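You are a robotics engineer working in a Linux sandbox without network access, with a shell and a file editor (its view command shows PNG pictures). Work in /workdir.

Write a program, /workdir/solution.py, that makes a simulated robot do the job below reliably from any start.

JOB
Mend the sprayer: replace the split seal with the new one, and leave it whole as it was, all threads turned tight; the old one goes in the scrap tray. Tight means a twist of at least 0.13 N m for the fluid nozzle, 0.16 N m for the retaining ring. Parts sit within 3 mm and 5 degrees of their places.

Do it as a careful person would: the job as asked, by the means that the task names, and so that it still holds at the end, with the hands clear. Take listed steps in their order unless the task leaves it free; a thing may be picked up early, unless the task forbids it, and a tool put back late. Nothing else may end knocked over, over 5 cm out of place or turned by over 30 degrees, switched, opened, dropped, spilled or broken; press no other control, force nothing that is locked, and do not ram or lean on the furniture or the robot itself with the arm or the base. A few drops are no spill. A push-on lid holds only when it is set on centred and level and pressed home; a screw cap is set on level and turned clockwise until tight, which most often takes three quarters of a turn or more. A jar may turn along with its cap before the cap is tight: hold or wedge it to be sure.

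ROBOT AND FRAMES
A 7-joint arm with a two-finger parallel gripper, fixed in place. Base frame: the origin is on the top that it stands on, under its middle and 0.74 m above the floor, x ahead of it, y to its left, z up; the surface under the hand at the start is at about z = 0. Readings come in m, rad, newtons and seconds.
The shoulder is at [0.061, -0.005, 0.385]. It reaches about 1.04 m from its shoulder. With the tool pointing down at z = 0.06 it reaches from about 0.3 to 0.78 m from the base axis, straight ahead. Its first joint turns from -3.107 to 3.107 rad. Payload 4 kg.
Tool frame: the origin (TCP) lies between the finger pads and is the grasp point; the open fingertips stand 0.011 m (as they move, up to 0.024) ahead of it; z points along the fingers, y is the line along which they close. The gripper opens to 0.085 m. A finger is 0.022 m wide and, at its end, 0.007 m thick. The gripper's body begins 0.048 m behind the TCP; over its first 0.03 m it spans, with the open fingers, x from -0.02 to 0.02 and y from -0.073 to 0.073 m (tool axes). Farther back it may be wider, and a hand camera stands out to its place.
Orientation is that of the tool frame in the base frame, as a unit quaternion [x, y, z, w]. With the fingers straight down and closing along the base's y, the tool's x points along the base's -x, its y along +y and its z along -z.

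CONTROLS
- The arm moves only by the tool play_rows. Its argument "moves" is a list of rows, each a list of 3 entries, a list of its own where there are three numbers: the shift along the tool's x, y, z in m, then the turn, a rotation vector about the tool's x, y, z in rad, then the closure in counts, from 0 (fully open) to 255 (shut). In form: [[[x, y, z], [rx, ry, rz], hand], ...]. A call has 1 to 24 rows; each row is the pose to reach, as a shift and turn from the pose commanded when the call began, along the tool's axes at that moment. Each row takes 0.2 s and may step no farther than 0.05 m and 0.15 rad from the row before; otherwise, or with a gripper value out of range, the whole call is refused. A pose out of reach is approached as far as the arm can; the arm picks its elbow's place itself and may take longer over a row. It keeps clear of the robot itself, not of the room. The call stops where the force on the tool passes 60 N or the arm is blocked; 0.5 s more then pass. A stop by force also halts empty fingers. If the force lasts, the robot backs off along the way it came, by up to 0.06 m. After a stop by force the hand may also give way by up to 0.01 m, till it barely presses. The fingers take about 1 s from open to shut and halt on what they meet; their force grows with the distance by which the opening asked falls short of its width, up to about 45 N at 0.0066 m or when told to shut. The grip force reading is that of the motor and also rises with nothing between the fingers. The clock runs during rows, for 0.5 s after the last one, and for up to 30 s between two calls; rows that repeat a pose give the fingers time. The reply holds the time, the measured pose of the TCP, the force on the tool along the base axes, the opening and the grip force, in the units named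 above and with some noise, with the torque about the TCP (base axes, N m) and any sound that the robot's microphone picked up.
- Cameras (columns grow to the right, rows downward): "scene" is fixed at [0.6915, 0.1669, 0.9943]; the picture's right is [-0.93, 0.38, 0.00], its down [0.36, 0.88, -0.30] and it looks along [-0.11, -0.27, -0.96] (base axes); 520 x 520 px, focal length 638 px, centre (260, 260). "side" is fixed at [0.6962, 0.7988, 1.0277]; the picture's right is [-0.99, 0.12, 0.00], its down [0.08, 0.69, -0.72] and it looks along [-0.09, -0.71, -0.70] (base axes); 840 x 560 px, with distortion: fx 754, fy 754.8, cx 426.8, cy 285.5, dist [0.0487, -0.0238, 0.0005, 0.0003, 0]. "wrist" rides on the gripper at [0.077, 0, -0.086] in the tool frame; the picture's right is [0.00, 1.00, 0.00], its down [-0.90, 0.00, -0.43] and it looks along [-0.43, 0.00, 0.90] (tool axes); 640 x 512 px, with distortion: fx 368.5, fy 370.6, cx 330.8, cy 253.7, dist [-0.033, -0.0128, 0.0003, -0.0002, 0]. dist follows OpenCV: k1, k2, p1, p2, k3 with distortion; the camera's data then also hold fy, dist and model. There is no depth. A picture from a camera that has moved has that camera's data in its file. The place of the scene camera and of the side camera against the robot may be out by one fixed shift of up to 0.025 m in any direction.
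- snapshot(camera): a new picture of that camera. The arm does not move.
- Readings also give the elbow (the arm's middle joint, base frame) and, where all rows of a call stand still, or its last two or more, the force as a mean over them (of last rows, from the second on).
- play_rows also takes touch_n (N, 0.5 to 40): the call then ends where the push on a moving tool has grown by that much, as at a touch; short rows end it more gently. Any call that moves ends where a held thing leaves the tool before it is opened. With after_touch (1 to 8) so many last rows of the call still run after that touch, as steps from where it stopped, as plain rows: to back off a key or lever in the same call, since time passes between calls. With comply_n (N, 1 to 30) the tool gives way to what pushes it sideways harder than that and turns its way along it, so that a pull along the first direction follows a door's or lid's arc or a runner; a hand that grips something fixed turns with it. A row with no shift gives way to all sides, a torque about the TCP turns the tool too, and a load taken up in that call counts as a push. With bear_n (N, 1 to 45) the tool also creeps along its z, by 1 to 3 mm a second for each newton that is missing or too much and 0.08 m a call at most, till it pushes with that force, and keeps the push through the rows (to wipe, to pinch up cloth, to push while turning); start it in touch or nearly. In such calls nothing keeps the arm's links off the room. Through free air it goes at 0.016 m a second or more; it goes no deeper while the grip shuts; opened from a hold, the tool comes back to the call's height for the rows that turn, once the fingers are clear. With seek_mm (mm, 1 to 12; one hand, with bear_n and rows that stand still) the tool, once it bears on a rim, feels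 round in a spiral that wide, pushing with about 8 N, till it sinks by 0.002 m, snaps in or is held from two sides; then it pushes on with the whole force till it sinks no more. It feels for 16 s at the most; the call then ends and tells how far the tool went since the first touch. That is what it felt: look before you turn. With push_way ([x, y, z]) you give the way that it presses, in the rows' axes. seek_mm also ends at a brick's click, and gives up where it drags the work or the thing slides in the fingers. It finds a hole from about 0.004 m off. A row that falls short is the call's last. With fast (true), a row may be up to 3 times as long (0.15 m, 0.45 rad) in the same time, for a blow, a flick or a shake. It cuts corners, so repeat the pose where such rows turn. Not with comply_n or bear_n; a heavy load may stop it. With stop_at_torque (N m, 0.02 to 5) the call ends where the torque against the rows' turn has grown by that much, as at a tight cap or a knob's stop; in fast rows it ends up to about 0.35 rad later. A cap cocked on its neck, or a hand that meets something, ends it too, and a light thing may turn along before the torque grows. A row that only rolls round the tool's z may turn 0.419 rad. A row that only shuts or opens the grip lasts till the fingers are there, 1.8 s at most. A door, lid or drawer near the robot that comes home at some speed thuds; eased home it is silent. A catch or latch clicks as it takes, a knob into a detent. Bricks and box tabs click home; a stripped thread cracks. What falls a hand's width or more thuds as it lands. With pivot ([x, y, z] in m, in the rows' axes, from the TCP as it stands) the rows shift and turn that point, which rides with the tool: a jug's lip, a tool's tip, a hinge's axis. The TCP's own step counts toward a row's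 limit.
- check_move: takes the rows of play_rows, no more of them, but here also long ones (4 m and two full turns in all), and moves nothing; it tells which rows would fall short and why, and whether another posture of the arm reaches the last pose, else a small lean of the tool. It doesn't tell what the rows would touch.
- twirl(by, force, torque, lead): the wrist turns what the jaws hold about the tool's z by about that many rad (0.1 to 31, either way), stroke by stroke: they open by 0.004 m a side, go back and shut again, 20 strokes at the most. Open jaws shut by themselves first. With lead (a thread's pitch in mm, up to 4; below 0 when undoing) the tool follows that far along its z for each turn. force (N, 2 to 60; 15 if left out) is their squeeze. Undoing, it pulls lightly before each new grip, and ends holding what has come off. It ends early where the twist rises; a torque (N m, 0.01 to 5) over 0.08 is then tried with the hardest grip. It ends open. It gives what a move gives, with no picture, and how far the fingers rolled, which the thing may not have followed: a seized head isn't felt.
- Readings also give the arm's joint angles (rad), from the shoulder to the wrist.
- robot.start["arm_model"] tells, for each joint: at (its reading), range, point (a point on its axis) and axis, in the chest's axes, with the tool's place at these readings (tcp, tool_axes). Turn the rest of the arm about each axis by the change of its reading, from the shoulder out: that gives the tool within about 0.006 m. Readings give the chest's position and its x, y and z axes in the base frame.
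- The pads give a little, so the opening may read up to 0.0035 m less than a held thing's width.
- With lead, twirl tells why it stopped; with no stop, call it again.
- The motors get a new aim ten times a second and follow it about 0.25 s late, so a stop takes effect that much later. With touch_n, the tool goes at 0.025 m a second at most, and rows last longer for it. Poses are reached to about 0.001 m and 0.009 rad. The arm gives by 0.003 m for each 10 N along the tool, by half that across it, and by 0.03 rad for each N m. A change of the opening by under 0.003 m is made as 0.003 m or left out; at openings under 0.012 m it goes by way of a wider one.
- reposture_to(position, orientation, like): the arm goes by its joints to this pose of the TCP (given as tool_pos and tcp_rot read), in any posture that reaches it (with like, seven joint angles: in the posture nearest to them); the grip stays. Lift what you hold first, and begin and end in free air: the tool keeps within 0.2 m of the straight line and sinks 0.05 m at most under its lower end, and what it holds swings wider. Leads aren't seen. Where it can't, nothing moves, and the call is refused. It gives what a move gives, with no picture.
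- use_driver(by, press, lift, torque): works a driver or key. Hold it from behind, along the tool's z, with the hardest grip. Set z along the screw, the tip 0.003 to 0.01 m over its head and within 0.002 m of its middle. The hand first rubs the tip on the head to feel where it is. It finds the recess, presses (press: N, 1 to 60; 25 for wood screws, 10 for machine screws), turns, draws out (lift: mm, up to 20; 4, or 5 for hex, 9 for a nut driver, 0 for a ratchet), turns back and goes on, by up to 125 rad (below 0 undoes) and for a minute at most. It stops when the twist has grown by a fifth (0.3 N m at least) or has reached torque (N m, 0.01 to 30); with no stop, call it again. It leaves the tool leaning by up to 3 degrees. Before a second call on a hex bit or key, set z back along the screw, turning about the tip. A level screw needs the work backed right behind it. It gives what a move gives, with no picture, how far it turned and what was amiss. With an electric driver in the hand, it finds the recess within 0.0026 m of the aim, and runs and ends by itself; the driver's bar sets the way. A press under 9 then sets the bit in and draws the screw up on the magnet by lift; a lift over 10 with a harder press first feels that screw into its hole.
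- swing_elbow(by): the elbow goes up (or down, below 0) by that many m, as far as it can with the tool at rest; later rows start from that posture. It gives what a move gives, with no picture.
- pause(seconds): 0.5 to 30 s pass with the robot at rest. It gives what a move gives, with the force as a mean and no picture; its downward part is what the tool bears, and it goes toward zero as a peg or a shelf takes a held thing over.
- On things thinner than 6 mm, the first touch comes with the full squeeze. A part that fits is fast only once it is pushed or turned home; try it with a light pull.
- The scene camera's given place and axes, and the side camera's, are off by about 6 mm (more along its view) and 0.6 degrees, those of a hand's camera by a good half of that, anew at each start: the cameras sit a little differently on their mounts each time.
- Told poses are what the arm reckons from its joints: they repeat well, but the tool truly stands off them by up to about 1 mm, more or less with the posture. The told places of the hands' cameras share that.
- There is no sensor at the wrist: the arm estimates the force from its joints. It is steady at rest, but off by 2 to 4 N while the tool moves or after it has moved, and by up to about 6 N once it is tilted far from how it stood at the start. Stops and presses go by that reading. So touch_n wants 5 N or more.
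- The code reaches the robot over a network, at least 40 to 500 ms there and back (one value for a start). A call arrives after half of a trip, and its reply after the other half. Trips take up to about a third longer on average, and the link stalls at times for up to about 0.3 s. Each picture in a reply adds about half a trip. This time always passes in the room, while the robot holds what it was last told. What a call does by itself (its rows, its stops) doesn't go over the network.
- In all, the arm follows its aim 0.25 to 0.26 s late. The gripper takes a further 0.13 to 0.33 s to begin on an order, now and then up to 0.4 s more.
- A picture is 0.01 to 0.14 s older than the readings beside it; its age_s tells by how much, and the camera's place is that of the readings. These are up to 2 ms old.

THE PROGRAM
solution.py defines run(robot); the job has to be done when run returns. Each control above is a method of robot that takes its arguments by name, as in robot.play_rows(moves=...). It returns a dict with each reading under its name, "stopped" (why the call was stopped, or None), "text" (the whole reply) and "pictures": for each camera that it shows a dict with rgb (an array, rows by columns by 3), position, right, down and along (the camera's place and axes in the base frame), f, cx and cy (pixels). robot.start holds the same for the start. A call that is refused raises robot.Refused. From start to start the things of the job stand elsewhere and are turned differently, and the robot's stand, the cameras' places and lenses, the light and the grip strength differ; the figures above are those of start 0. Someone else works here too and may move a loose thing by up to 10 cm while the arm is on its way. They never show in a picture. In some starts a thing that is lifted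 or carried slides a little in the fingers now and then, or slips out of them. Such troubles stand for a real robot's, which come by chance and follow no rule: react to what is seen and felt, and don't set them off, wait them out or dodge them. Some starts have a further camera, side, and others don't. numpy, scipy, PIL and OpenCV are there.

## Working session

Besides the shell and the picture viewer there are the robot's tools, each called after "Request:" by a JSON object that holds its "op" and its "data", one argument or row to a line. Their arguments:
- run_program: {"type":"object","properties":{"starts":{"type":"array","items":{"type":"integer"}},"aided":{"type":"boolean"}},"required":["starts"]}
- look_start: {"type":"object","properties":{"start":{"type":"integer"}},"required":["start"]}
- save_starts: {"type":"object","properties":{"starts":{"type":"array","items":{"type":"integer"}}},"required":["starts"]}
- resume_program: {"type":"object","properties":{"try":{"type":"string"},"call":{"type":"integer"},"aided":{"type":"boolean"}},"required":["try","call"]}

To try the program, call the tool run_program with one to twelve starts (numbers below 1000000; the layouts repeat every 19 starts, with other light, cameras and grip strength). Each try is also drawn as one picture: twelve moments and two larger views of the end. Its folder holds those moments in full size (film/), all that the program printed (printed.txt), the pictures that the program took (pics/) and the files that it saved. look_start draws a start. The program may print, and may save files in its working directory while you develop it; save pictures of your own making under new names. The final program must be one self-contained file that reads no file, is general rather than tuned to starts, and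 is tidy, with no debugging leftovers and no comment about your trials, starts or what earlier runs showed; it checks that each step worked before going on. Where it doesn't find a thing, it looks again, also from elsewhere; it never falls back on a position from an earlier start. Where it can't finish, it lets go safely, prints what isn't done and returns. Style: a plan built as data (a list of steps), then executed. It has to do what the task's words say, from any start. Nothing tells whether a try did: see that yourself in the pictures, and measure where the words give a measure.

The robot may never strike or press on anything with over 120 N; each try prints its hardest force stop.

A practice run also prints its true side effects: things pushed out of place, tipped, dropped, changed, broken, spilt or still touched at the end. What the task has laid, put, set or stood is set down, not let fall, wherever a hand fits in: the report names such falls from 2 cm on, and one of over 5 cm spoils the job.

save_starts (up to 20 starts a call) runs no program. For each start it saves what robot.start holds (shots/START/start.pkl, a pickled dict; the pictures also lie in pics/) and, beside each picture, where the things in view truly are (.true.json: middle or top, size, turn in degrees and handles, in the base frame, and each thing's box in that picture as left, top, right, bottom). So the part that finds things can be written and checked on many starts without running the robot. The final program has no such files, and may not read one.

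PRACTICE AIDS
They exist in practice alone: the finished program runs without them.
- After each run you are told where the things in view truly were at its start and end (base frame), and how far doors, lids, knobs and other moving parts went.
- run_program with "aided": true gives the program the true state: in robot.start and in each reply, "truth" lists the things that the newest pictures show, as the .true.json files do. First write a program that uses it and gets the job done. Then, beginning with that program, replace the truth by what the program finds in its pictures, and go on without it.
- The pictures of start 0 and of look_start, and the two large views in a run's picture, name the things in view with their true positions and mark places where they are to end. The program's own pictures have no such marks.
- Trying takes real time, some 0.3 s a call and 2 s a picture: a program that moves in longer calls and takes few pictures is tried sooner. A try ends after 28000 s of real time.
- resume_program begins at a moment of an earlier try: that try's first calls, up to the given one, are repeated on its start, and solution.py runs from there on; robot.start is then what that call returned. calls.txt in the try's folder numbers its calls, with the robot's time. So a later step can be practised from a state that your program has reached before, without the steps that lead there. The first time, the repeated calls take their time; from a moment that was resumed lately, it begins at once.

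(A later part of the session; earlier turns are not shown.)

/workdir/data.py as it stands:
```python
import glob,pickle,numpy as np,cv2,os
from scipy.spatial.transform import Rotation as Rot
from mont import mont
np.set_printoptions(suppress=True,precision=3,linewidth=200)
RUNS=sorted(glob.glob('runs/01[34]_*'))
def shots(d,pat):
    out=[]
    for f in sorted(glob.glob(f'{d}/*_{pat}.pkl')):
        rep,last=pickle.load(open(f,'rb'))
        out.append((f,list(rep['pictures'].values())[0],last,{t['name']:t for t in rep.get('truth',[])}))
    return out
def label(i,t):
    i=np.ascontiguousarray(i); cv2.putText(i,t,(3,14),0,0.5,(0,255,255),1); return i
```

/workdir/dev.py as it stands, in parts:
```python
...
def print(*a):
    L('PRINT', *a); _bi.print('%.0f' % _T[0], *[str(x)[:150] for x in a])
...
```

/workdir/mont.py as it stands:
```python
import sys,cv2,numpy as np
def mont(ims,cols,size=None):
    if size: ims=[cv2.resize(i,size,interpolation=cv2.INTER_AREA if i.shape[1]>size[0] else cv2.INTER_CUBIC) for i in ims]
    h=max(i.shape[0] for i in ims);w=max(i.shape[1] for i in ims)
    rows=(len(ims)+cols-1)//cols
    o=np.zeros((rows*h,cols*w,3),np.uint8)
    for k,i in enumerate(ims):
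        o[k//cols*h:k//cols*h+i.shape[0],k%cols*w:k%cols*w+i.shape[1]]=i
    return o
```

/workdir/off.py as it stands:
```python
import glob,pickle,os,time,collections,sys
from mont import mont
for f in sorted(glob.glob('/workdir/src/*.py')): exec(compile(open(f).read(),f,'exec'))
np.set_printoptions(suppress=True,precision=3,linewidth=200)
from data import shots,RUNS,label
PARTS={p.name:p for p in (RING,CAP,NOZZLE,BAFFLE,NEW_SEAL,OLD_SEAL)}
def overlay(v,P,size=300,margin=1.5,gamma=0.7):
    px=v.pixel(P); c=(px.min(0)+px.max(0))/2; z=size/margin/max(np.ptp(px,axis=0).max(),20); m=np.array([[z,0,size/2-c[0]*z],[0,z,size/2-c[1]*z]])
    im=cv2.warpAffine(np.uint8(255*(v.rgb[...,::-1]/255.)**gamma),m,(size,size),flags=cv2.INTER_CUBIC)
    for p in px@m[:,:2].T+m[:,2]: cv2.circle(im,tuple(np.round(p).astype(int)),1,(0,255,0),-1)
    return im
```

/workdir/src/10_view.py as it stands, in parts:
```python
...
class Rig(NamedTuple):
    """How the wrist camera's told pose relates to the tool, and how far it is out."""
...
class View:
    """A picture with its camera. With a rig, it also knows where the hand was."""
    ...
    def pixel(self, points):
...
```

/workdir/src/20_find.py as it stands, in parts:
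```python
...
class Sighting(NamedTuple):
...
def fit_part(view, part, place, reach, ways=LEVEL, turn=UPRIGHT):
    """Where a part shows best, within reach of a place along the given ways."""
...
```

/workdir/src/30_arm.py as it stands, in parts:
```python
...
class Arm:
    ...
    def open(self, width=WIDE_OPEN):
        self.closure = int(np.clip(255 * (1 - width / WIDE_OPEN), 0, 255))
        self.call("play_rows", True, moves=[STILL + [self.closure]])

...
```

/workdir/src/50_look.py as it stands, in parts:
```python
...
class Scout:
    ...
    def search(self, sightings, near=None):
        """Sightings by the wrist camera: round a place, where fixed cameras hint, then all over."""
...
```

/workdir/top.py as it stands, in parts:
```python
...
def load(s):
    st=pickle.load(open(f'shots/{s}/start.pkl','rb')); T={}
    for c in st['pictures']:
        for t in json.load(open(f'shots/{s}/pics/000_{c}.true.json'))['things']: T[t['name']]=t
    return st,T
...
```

```bash
cd /workdir && grep -v '  \. ' runs/015_start14/log.txt | grep -v 'out of reach' | grep -A42 'STEP put the split' | cut -c1-200 | head -60; grep -B6 -A6 'left the tool' runs/015_start13/log.txt runs/015_start14/log.txt -h | cut -c1-220 | head -70
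```

```text
 345.0 #170 STEP put the split seal in the scrap tray
 363.9 #181 grip  split seal P([0.4001 0.2246 0.1235] h0.584 l0.00) -> True None
 372.6 #186 tray_sightings  -0.0000 -> [S([0.8193 0.3125 0.004 ] 0.73), S([0.745  0.2826 0.004 ] 0.44)] 
 380.3 #191 tray_sightings  -0.0000 -> [S([0.7629 0.2832 0.004 ] 0.65)] 
 387.8 #195 tray_sightings  -0.0000 -> [S([0.7953 0.298  0.004 ] 1.04)] 
 394.6 #198 tray_sightings  -0.0000 -> [S([0.8186 0.3119 0.004 ] 0.75)] 
 402.2 #203 tray_sightings  -0.0000 -> [S([0.7625 0.2829 0.004 ] 0.64)] 
 409.7 #207 tray_sightings  -0.0000 -> [S([0.7953 0.2981 0.004 ] 1.05)] 
 416.5 #210 tray_sightings  -0.0000 -> [S([0.8191 0.3122 0.004 ] 0.74)] 
 424.3 #215 tray_sightings  -0.0000 -> [S([0.7633 0.2832 0.004 ] 0.66)] 
 430.6 #218 tray_sightings  -0.0000 -> [S([0.7955 0.2981 0.004 ] 1.04)] 
 437.4 #221 tray_sightings  -0.0000 -> [S([0.8186 0.3123 0.004 ] 0.74)] 
 441.9 #223 SLID split seal [-1.3 -0.   2.9] 23 [0.795 0.296 0.318]
 445.1 #226 tray_sightings  -0.0000 -> [S([0.762  0.2826 0.004 ] 0.64)] 
 451.4 #229 tray_sightings  -0.0000 -> [S([0.7954 0.2982 0.004 ] 1.04)] 
 451.4 #229 PRINT Setback (put the split seal in the scrap tray): the scrap tray is not where it seemed
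 451.4 #229 STEP clear the hand
 451.4 #229 free_spot  split seal 0.0000 -> [[ 0.64  0.22 -0.  ], P([0.64   0.22   0.0255] h0.363 l0.00)] ([0.662, 0.242, 0.316], 97.0, 1)
 465.9 #234 set_down  P([0.64   0.22   0.0255] h0.363 l0.00) -> None 
 465.9 #235 is_seen  split seal S([ 0.6391  0.2202 -0.    ] 0.60) -> True ([0.639, 0.22, 0.004], -24.0, 0)
 470.2 #237 STEP put the split seal in the scrap tray
 474.2 #240 is_seen  split seal S([ 0.639   0.2201 -0.    ] 0.61) -> True ([0.639, 0.22, 0.004], -24.0, 0)
 474.2 #240 inspect  split seal [ 0.6391  0.2202 -0.    ] -> P([0.639  0.2201 0.0255] h0.363 l0.00) ([0.639, 0.22, 0.004], -24.0, 0)
 484.4 #246 grip  split seal P([0.639  0.2201 0.0255] h0.363 l0.00) -> True ([0.639, 0.22, 0.004], -24.0, 0)
 484.4 #247 offset_in_hand  split seal [ 0.0006 -0.0002  0.0257] -> [0.001  0.0001 0.0257] ([0.639, 0.22, 0.004], -24.0, 0)
 492.3 #252 tray_sightings  -0.0000 -> [S([0.819  0.3126 0.004 ] 0.73), S([0.7457 0.2818 0.004 ] 0.44)] 
 501.2 #258 tray_sightings  -0.0000 -> [S([0.7632 0.2833 0.004 ] 0.67)] 
 508.7 #262 tray_sightings  -0.0000 -> [S([0.7954 0.2981 0.004 ] 1.04)] 
 515.7 #265 tray_sightings  -0.0000 -> [S([0.8186 0.3118 0.004 ] 0.75), S([0.7449 0.2835 0.004 ] 0.44)] 
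 524.5 #271 tray_sightings  -0.0000 -> [S([0.7628 0.2829 0.004 ] 0.64)] 
 532.0 #275 tray_sightings  -0.0000 -> [S([0.7954 0.2981 0.004 ] 1.04)] 
 538.9 #278 tray_sightings  -0.0000 -> [S([0.8192 0.3125 0.004 ] 0.73), S([0.7458 0.2808 0.004 ] 0.44)] 
 547.8 #284 tray_sightings  -0.0000 -> [S([0.763  0.2835 0.004 ] 0.66)] 
 555.3 #288 tray_sightings  -0.0000 -> [S([0.7955 0.2978 0.004 ] 1.05)] 
 562.1 #291 tray_sightings  -0.0000 -> [S([0.818 0.312 0.004] 0.75), S([0.7455 0.2814 0.004 ] 0.44)] 
 564.4 #292    | heard: thud | stopped in row 4: the held thing left the tool; the commanded pose is now the measured one
 564.4 #292 SLID split seal [  7.7 143.9 157.8] 77 [0.922 0.194 0.035]
 564.4 #292 PRINT Setback (put the split seal in the scrap tray): stopped in row 4: the held thing left the tool; the commanded pose is now the measured one
 564.4 #292 STEP clear the hand
 566.1 #293 MOVED split seal [0.922 0.194 0.035] [ 1.185  0.25  -0.565] 123
 566.1 #293 STEP put the split seal in the scrap tray
 567.7 #294    | heard: thud, thud
 567.7 #294 MOVED split seal [ 1.185  0.25  -0.565] [ 1.388  0.209 -0.724] 90
 568.9 #295 MOVED split seal [ 1.388  0.209 -0.724] [ 1.453  0.203 -0.724] 90
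 583.6 #303 grip  split seal P([0.4001 0.2246 0.1235] h0.584 l0.00) -> False ([1.465, 0.201, -0.724], -6.0, 90)
 587.0 #305 inspect  split seal [ 0.7936  0.2971 -0.    ] -> None ([1.465, 0.201, -0.724], -6.0, 90)
 596.0 #311 is_seen  split seal S([ 0.4116  0.0842 -0.    ] 0.55) -> False ([1.465, 0.201, -0.724], -6.0, 90)
 596.0 #311 is_seen  split seal S([ 0.3596  0.2    -0.    ] 0.51) -> False ([1.465, 0.201, -0.724], -6.0, 90)
 596.0 #311 is_seen  split seal S([ 0.5379  0.182  -0.    ] 0.45) -> False ([1.465, 0.201, -0.724], -6.0, 90)
 596.0 #311 is_seen  split seal S([ 0.5031  0.0758 -0.    ] 0.55) -> False ([1.465, 0.201, -0.724], -6.0, 90)
 596.0 #311 is_seen  split seal S([ 0.4374  0.1917 -0.    ] 0.50) -> False ([1.465, 0.201, -0.724], -6.0, 90)
 596.0 #311 is_seen  split seal S([ 0.5921 -0.1189 -0.    ] 0.22) -> False ([1.465, 0.201, -0.724], -6.0, 90)
 596.0 #311 loose_sightings   split seal -> [] ([1.465, 0.201, -0.724], -6.0, 90)
 603.7 #315 is_seen  split seal S([ 0.4616 -0.0007 -0.    ] 0.81) -> False ([1.465, 0.201, -0.724], -6.0, 90)
 603.7 #315 is_seen  split seal S([ 0.5053  0.0772 -0.    ] 0.37) -> False ([1.465, 0.201, -0.724], -6.0, 90)
 603.7 #315 is_seen  split seal S([ 0.4101  0.0843 -0.    ] 0.50) -> False ([1.465, 0.201, -0.724], -6.0, 90)
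 603.7 #315 is_seen  split seal S([ 1.0824 -0.0918 -0.    ] 0.35) -> False ([1.465, 0.201, -0.724], -6.0, 90)
 603.7 #315 is_seen  split seal S([ 1.1122 -0.0602 -0.    ] 0.30) -> False ([1.465, 0.201, -0.724], -6.0, 90)
 603.7 #315 is_seen  split seal S([ 1.0533 -0.0882 -0.    ] 0.23) -> False ([1.465, 0.201, -0.724], -6.0, 90)
 603.7 #315 loose_sightings   split seal -> [] ([1.465, 0.201, -0.724], -6.0, 90)
 487.5 #261   . play_ 2  [0.622, 0.1803, 0.0251] F [0.0, -2.0, -0.1] Tz -0.05 w 0.0392 j [-0.094, -0.086] 
 488.7 #262   . play_ 2  [0.6217, 0.1808, 0.0255] F [0.5, -1.3, 0.1] Tz -0.02 w 0.0392 j [-0.099, -0.086] 
 489.9 #263   . play_ 2  [0.6225, 0.1798, 0.0257] F [-0.7, -1.4, -0.4] Tz 0.09 w 0.0392 j [-0.093, -0.091] 
 491.6 #264   . play_ 1  [0.6226, 0.1798, 0.0258] F [-0.4, -1.5, -0.2] Tz 0.09 w 0.0184 j [-0.093, -0.091] 
 491.6 #264 grip  fluid nozzle P([0.6219 0.1804 0.0255] h0.310 l0.00) -> True ([0.622, 0.18, 0.011], 63.0, 0)
 491.6 #265 offset_in_hand  fluid nozzle [-0.0005 -0.0008  0.0263] -> [-0.0012 -0.      0.0263] ([0.622, 0.18, 0.011], 63.0, 0)
 494.2 #266   . play_ 8  [0.6216, 0.1796, 0.1958] F [0.0, -2.0, -1.3] Tz -0.02 w 0.0 j [-0.124, -0.066] stopped in row 8: the held thing left the tool; the commanded pose is now the measured one
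 494.2 #266    | heard: thud | stopped in row 8: the held thing left the tool; the commanded pose is now the measured one
 494.2 #266 PRINT Setback (screw on the fluid nozzle): stopped in row 8: the held thing left the tool; the commanded pose is now the measured one
 494.2 #266 STEP clear the hand
 495.6 #267   . play_ 1  [0.6216, 0.1797, 0.1959] F [0.1, -2.0, -0.2] Tz -0.03 w 0.02 j [-0.124, -0.066] 
 495.6 #267 STEP screw on the fluid nozzle
 497.1 #268   . play_ 1  [0.6216, 0.1797, 0.1959] F [0.3, -1.9, -0.1] Tz -0.02 w 0.0388 j [-0.124, -0.066] 
 498.9 #269   . play_ 5  [0.5135, 0.0883, 0.1948] F [-1.0, -1.1, 0.1] Tz -0.01 w 0.0388 j [-0.103, -0.075] 
 500.3 #270   . play_ 3  [0.5137, 0.0875, 0.1648] F [0.5, 0.3, 0.1] Tz 0.02 w 0.0388 j [-0.094, -0.077] 
--
 643.9 #361 offset_in_hand  fluid nozzle [0.0034 0.0017 0.0262] -> [0.0038 0.0002 0.0262] ([0.515, 0.087, 0.144], -78.0, 127)
 643.9 #361 PRINT Setback (screw on the fluid nozzle): the fluid nozzle has slid in the fingers
 643.9 #361 STEP clear the hand
 645.6 #362   . play_ 3  [0.5106, 0.0876, 0.195] F [0.4, -0.5, -2.6] Tz -0.15 w 0.0212 j [-0.058, -0.044] 
 645.6 #362 free_spot  fluid nozzle 0.0000 -> [[ 0.62    0.18   -0.0005], P([0.62   0.18   0.0255] h0.311 l0.00)] ([0.515, 0.087, 0.177], -78.0, 127)
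 647.4 #363   . play_ 5  [0.6195, 0.1804, 0.1953] F [-0.6, -1.0, -1.9] Tz 0.08 w 0.0212 j [-0.08, -0.04] 
 648.7 #364   . play_ 6  [0.6202, 0.1795, 0.1167] F [0.5, -0.4, -0.2] Tz 0.07 w 0.0 j [-0.066, -0.051] stopped in row 4: the held thing left the tool; the commanded pose is now the measured one
 648.7 #364    | heard: thud | stopped in row 4: the held thing left the tool; the commanded pose is now the measured one
 648.7 #364 SLID fluid nozzle [-35.7 -71.4  86.7] 0 [0.569 0.236 0.011]
 648.7 #364 PRINT Setback (clear the hand): stopped in row 4: the held thing left the tool; the commanded pose is now the measured one
 648.7 #364 STEP clear the hand
 650.1 #365   . play_ 1  [0.6203, 0.1795, 0.1169] F [0.4, -0.4, -0.2] Tz 0.07 w 0.02 j [-0.066, -0.051] 
 651.9 #366   . play_ 5  [0.6206, 0.1796, 0.1949] F [1.5, -2.0, 0.1] Tz -0.21 w 0.02 j [-0.079, -0.038] 
 651.9 #366 STEP take the hand away
 653.8 #367   . play_ 1  [0.6204, 0.1794, 0.1942] F [1.6, -1.8, 0.1] Tz -0.21 w 0.0852 j [-0.079, -0.038] 
 656.0 #368   . play_ 7  [0.6205, 0.1796, 0.3407] F [1.8, -2.0, -1.3] Tz -0.18 w 0.0852 j [-0.079, -0.031] 
--
 554.0 #286   . play_ 18  [0.6605, 0.2427, 0.3408] F [0.2, 0.7, -0.6] Tz -0.01 w 0.0301 j [-0.03, 2.087] 
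 555.3 #287   . play_ 2  [0.6602, 0.2436, 0.3393] F [0.2, 0.6, -0.5] Tz 0.07 w 0.0301 j [-0.031, 2.094] 
 555.3 #288 tray_sightings  -0.0000 -> [S([0.7955 0.2978 0.004 ] 1.05)] 
 560.4 #289   . play_ 18  [0.793, 0.2979, 0.1949] F [0.5, 0.9, -1.6] Tz -0.13 w 0.0301 j [0.25, 0.15] 
 562.1 #290   . play_ 4  [0.7942, 0.2966, 0.1305] F [0.6, 0.1, -0.7] Tz -0.06 w 0.0301 j [0.225, 0.169] 
 562.1 #291 tray_sightings  -0.0000 -> [S([0.818 0.312 0.004] 0.75), S([0.7455 0.2814 0.004 ] 0.44)] 
 564.4 #292   . play_ 4  [0.7936, 0.2971, 0.1947] F [0.6, -0.3, -0.1] Tz -0.04 w 0.0 j [0.281, 0.161] stopped in row 4: the held thing left the tool; the commanded pose is now the measured one
 564.4 #292    | heard: thud | stopped in row 4: the held thing left the tool; the commanded pose is now the measured one
 564.4 #292 SLID split seal [  7.7 143.9 157.8] 77 [0.922 0.194 0.035]
 564.4 #292 PRINT Setback (put the split seal in the scrap tray): stopped in row 4: the held thing left the tool; the commanded pose is now the measured one
 564.4 #292 STEP clear the hand
 566.1 #293   . play_ 1  [0.7936, 0.2971, 0.1946] F [0.7, -0.3, 0.1] Tz -0.04 w 0.02 j [0.281, 0.161] 
 566.1 #293 MOVED split seal [0.922 0.194 0.035] [ 1.185  0.25  -0.565] 123
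 566.1 #293 STEP put the split seal in the scrap tray
 567.7 #294   . play_ 1  [0.7936, 0.2971, 0.1946] F [0.7, -0.4, 0.0] Tz -0.03 w 0.0509 j [0.281, 0.161] 
 567.7 #294    | heard: thud, thud
```

```bash
cd /workdir && grep -h -B3 -A2 'seek_mm' runs/015_*/log.txt | grep -E 'first touch|mount' | cut -c1-200; grep -c ' mount ' runs/015_*/log.txt
cat > lg.py <<'E'
from off import *
import re
def cal(d):
    rig,gun,tint,bare,low=pickle.load(open(d+'/cal.pkl','rb')); return Rig(*rig),Sighting(*gun),tint
def shot(d,n):
    pic,last,T,held=pickle.load(open('%s/p%04d.pkl'%(d,n),'rb')); rig,gun,tint=cal(d)
    v=View(pic,rig,last['width'],tint); v.T={t['name']:t for t in T}; v.last=last; v.held=held; v.gun=gun; return v
def calls(d,pat): return [int(l.split()[1][1:]) for l in open(d+'/log.txt') if re.search(pat,l) and l.split()[1][0]=='#']
def crop(v,c,half=60,size=300,g=0.7):
    px=v.pixel(np.array(c)); z=size/2/half; m=np.array([[z,0,size/2-px[0]*z],[0,z,size/2-px[1]*z]])
    return cv2.warpAffine(np.uint8(255*(v.rgb[...,::-1]/255.)**g),m,(size,size),flags=cv2.INTER_CUBIC)
E
cat > t6.py <<'E'
from lg import *
ims=[]
for d,ns in (('runs/015_start8',(276,281,301)),('runs/015_start0',(253,260,265)),('runs/015_start13',(306,334,357))):
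    for n in ns:
        v=shot(d,n); ims.append(label(crop(v,v.T['fluid nozzle']['centre']),d[9:]+' %d'%n))
d='runs/015_start13'
for n in calls(d,'inspect  fluid')[1:]:
    v=shot(d,n); ims.append(label(crop(v,v.T['fluid nozzle']['centre']),d[9:]+' %d'%n))
for d in ('runs/015_start0','runs/015_start7','runs/015_start16'):
  for n in calls(d,'height_on_gun  fluid'):
    v=shot(d,n); ims.append(label(crop(v,v.T['fluid nozzle']['centre']),d[9:]+' %d'%n))
cv2.imwrite('v/s.png',mont(ims,6))
E
python t6.py
```

```text
 396.1 #208    | the tool went since the first touch: [0.0014, 0.0001, 0.0] | stopped in row 4: it sank and bears again, or is held from two sides; the commanded pose is now the measured one
 399.0 #209    | the tool went since the first touch: [-0.0005, 0.0003, -0.0215] | stopped in row 4: it sank and bears again, or is held from two sides; the commanded pose is now the measured one
 453.7 #242    | the tool went since the first touch: [-0.0004, 0.0003, -0.0133] | stopped in row 4: it sank and bears again, or is held from two sides; the commanded pose is now the measured one
runs/015_start0/log.txt:5
runs/015_start13/log.txt:2
runs/015_start14/log.txt:0
runs/015_start16/log.txt:5
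runs/015_start7/log.txt:5
runs/015_start8/log.txt:2
```

View /workdir/v/s.png

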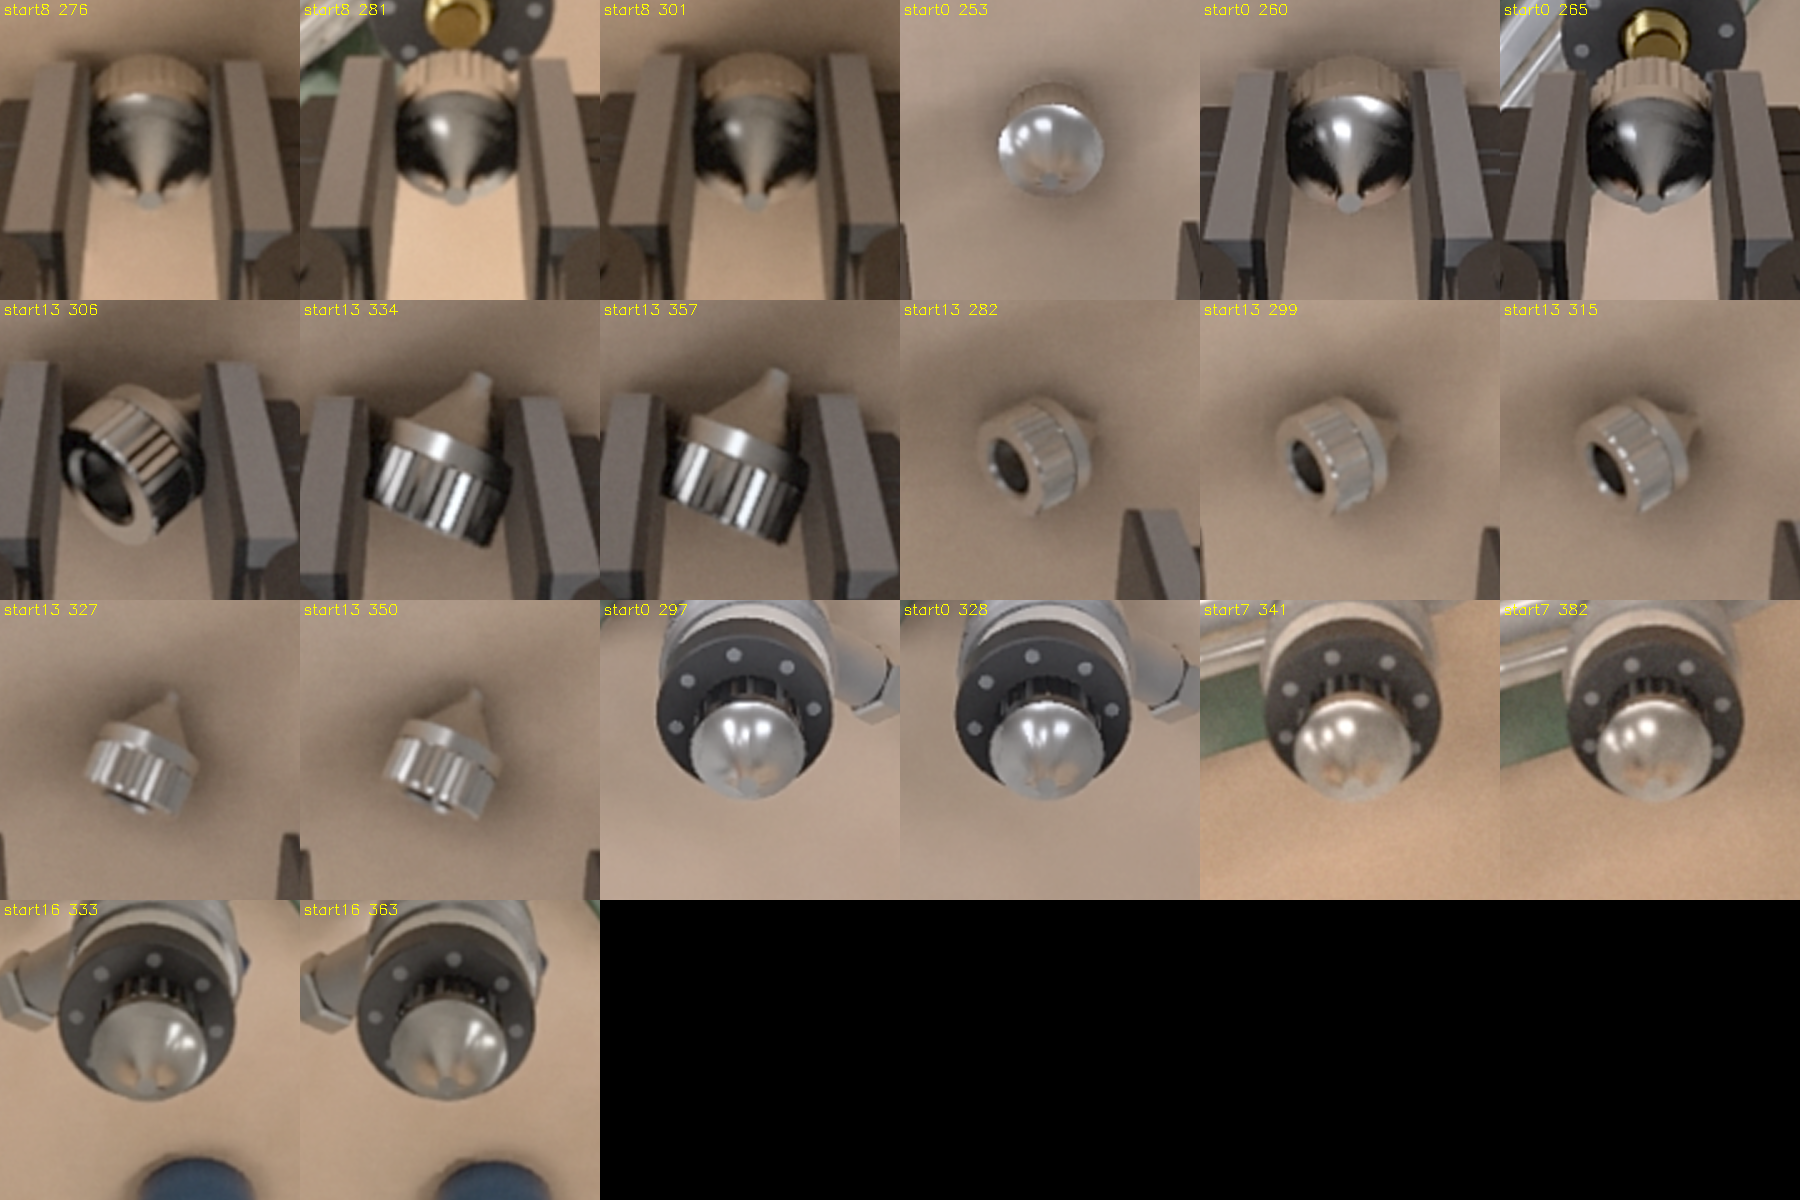

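```bash
cd /workdir && cat > t7.py <<'E'
from lg import *
print(shot('runs/015_start13',282).T['fluid nozzle'])
for d in sorted(glob.glob('runs/015_*')):
    prev=None
    for l in open(d+'/log.txt'):
        m=re.search(r'#(\d+) offset_in_hand  (\D+) \[(.*?)\] ->',l)
        if m:
            n=int(m[1]); p=PARTS[m[2]]; g=np.array(m[3].split(),float); v=shot(d,n); first=v.hand_place[2]<0.05
            if first: g0=g*[1,0,1]
            x=v.hand_turn.apply([1,0,0]); x=x*[1,1,0]/np.hypot(*x[:2])
            f=fit_part(v,p,v.hand_place+v.hand_turn.apply(g0),0.003,x[None]); o=v.hand_turn.inv().apply(f.place-v.hand_place)
            t=v.hand_turn.inv().apply(np.array(v.T[p.name]['centre'])-v.hand_place)[0]
            if first: print('\n',d[9:],p.name[-6:],'guess %.1f fit %.1f (%.2f) true %.1f'%(g[0]*1e3,o[0]*1e3,f.score,t*1e3),end=' ')
            else: print('| above %.1f (%.2f) true %.1f tilt %d'%(o[0]*1e3,f.score,t*1e3,v.T[p.name]['tilt']),end='')
E
python t7.py
```

```text
{'name': 'fluid nozzle', 'centre': [0.623, 0.166, 0.008], 'size': [0.019, 0.019, 0.022], 'yaw': -19.0, 'tilt': 127, 'foot_top_z': [-0.009, 0.025]}

 start0 w seal guess 0.3 fit 1.4 (0.71) true 1.2 | above 1.4 (0.49) true 1.3 tilt 0
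 start0 baffle guess 0.1 fit 0.4 (0.75) true 0.7 | above 0.4 (0.78) true 0.1 tilt 0
 start0 nozzle guess 0.2 fit 0.7 (0.56) true 0.9 | above 0.8 (0.67) true 0.5 tilt 0
 start0 ir cap guess -0.7 fit -0.1 (0.63) true -0.4 | above -0.0 (0.59) true -0.3 tilt 0
 start0 g ring guess -0.3 fit 0.6 (0.71) true 1.1 | above 0.7 (0.69) true 0.8 tilt 0
 start13 w seal guess -0.5 fit -0.6 (0.67) true -1.3 | above -0.7 (0.55) true -1.2 tilt 0
 start13 baffle guess 0.8 fit 0.3 (0.72) true -0.5 | above 0.3 (0.74) true -0.1 tilt 1
 start13 nozzle guess -0.5 fit -1.2 (0.61) true -0.8 
 start13 nozzle guess -1.0 fit -2.1 (0.35) true -2.9 
 start13 nozzle guess 0.3 fit 2.9 (0.45) true 4.4 | above 3.4 (0.44) true 3.8 tilt 127
 start13 nozzle guess 0.1 fit 3.3 (0.41) true 4.1 | above -1.2 (0.30) true 4.5 tilt 127
 start14 t seal guess 0.6 fit 1.0 (0.67) true 0.6 
 start16 w seal guess 3.8 fit 3.5 (0.63) true 2.6 
 start16 w seal guess 0.1 fit 0.1 (0.74) true -0.6 | above 0.0 (0.58) true 0.3 tilt 1
 start16 baffle guess -0.3 fit 0.1 (0.73) true -0.5 | above 0.1 (0.78) true 0.2 tilt 0
 start16 nozzle guess 0.3 fit -0.0 (0.59) true 0.5 | above 0.2 (0.63) true 0.8 tilt 0
 start16 nozzle guess -0.7 fit -1.2 (0.61) true -0.8 | above -1.0 (0.60) true -0.7 tilt 1
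 start16 ir cap guess -0.9 fit -0.2 (0.62) true 0.6 | above -0.3 (0.58) true 0.4 tilt 0
 start16 g ring guess 0.4 fit 0.9 (0.69) true 1.6 | above 1.2 (0.71) true 0.4 tilt 0
 start7 w seal guess -10.4 fit -10.7 (0.76) true -9.7 
 start7 w seal guess 0.4 fit 0.1 (0.66) true -0.7 | above -1.7 (0.48) true -0.9 tilt 0
 start7 w seal guess 0.7 fit 1.0 (0.66) true 0.7 | above 1.0 (0.56) true 0.0 tilt 0
 start7 baffle guess -0.5 fit -0.2 (0.64) true -0.7 | above -0.1 (0.68) true -0.5 tilt 1
 start7 nozzle guess 0.0 fit 0.1 (0.53) true 0.2 | above 0.2 (0.56) true 0.5 tilt 0
 start7 ir cap guess -0.3 fit 0.2 (0.60) true -0.1 | above 0.1 (0.59) true 0.2 tilt 0
 start7 g ring guess -0.1 fit 0.4 (0.70) true 0.1 | above 0.8 (0.68) true 0.4 tilt 0
 start8 w seal guess 10.0 fit 10.2 (0.69) true 9.1 
 start8 w seal guess -1.0 fit -0.5 (0.68) true 0.2 | above -0.4 (0.55) true -0.2 tilt 0
 start8 baffle guess -0.4 fit 0.1 (0.70) true -0.1 | above 0.1 (0.72) true 0.2 tilt 0
 start8 nozzle guess -0.1 fit -0.8 (0.47) true 0.2 | above -0.5 (0.61) true -0.4 tilt 0
 start8 nozzle guess -0.4 fit -1.0 (0.50) true -0.1 | above -0.8 (0.61) true -0.3 tilt 0
 start8 nozzle guess 0.3 fit -0.4 (0.51) true -0.3 | above -0.3 (0.62) true 0.0 tilt 0
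 start8 nozzle guess -0.1 fit -0.6 (0.51) true -0.1 | above -0.4 (0.61) true 0.1 tilt 1
```

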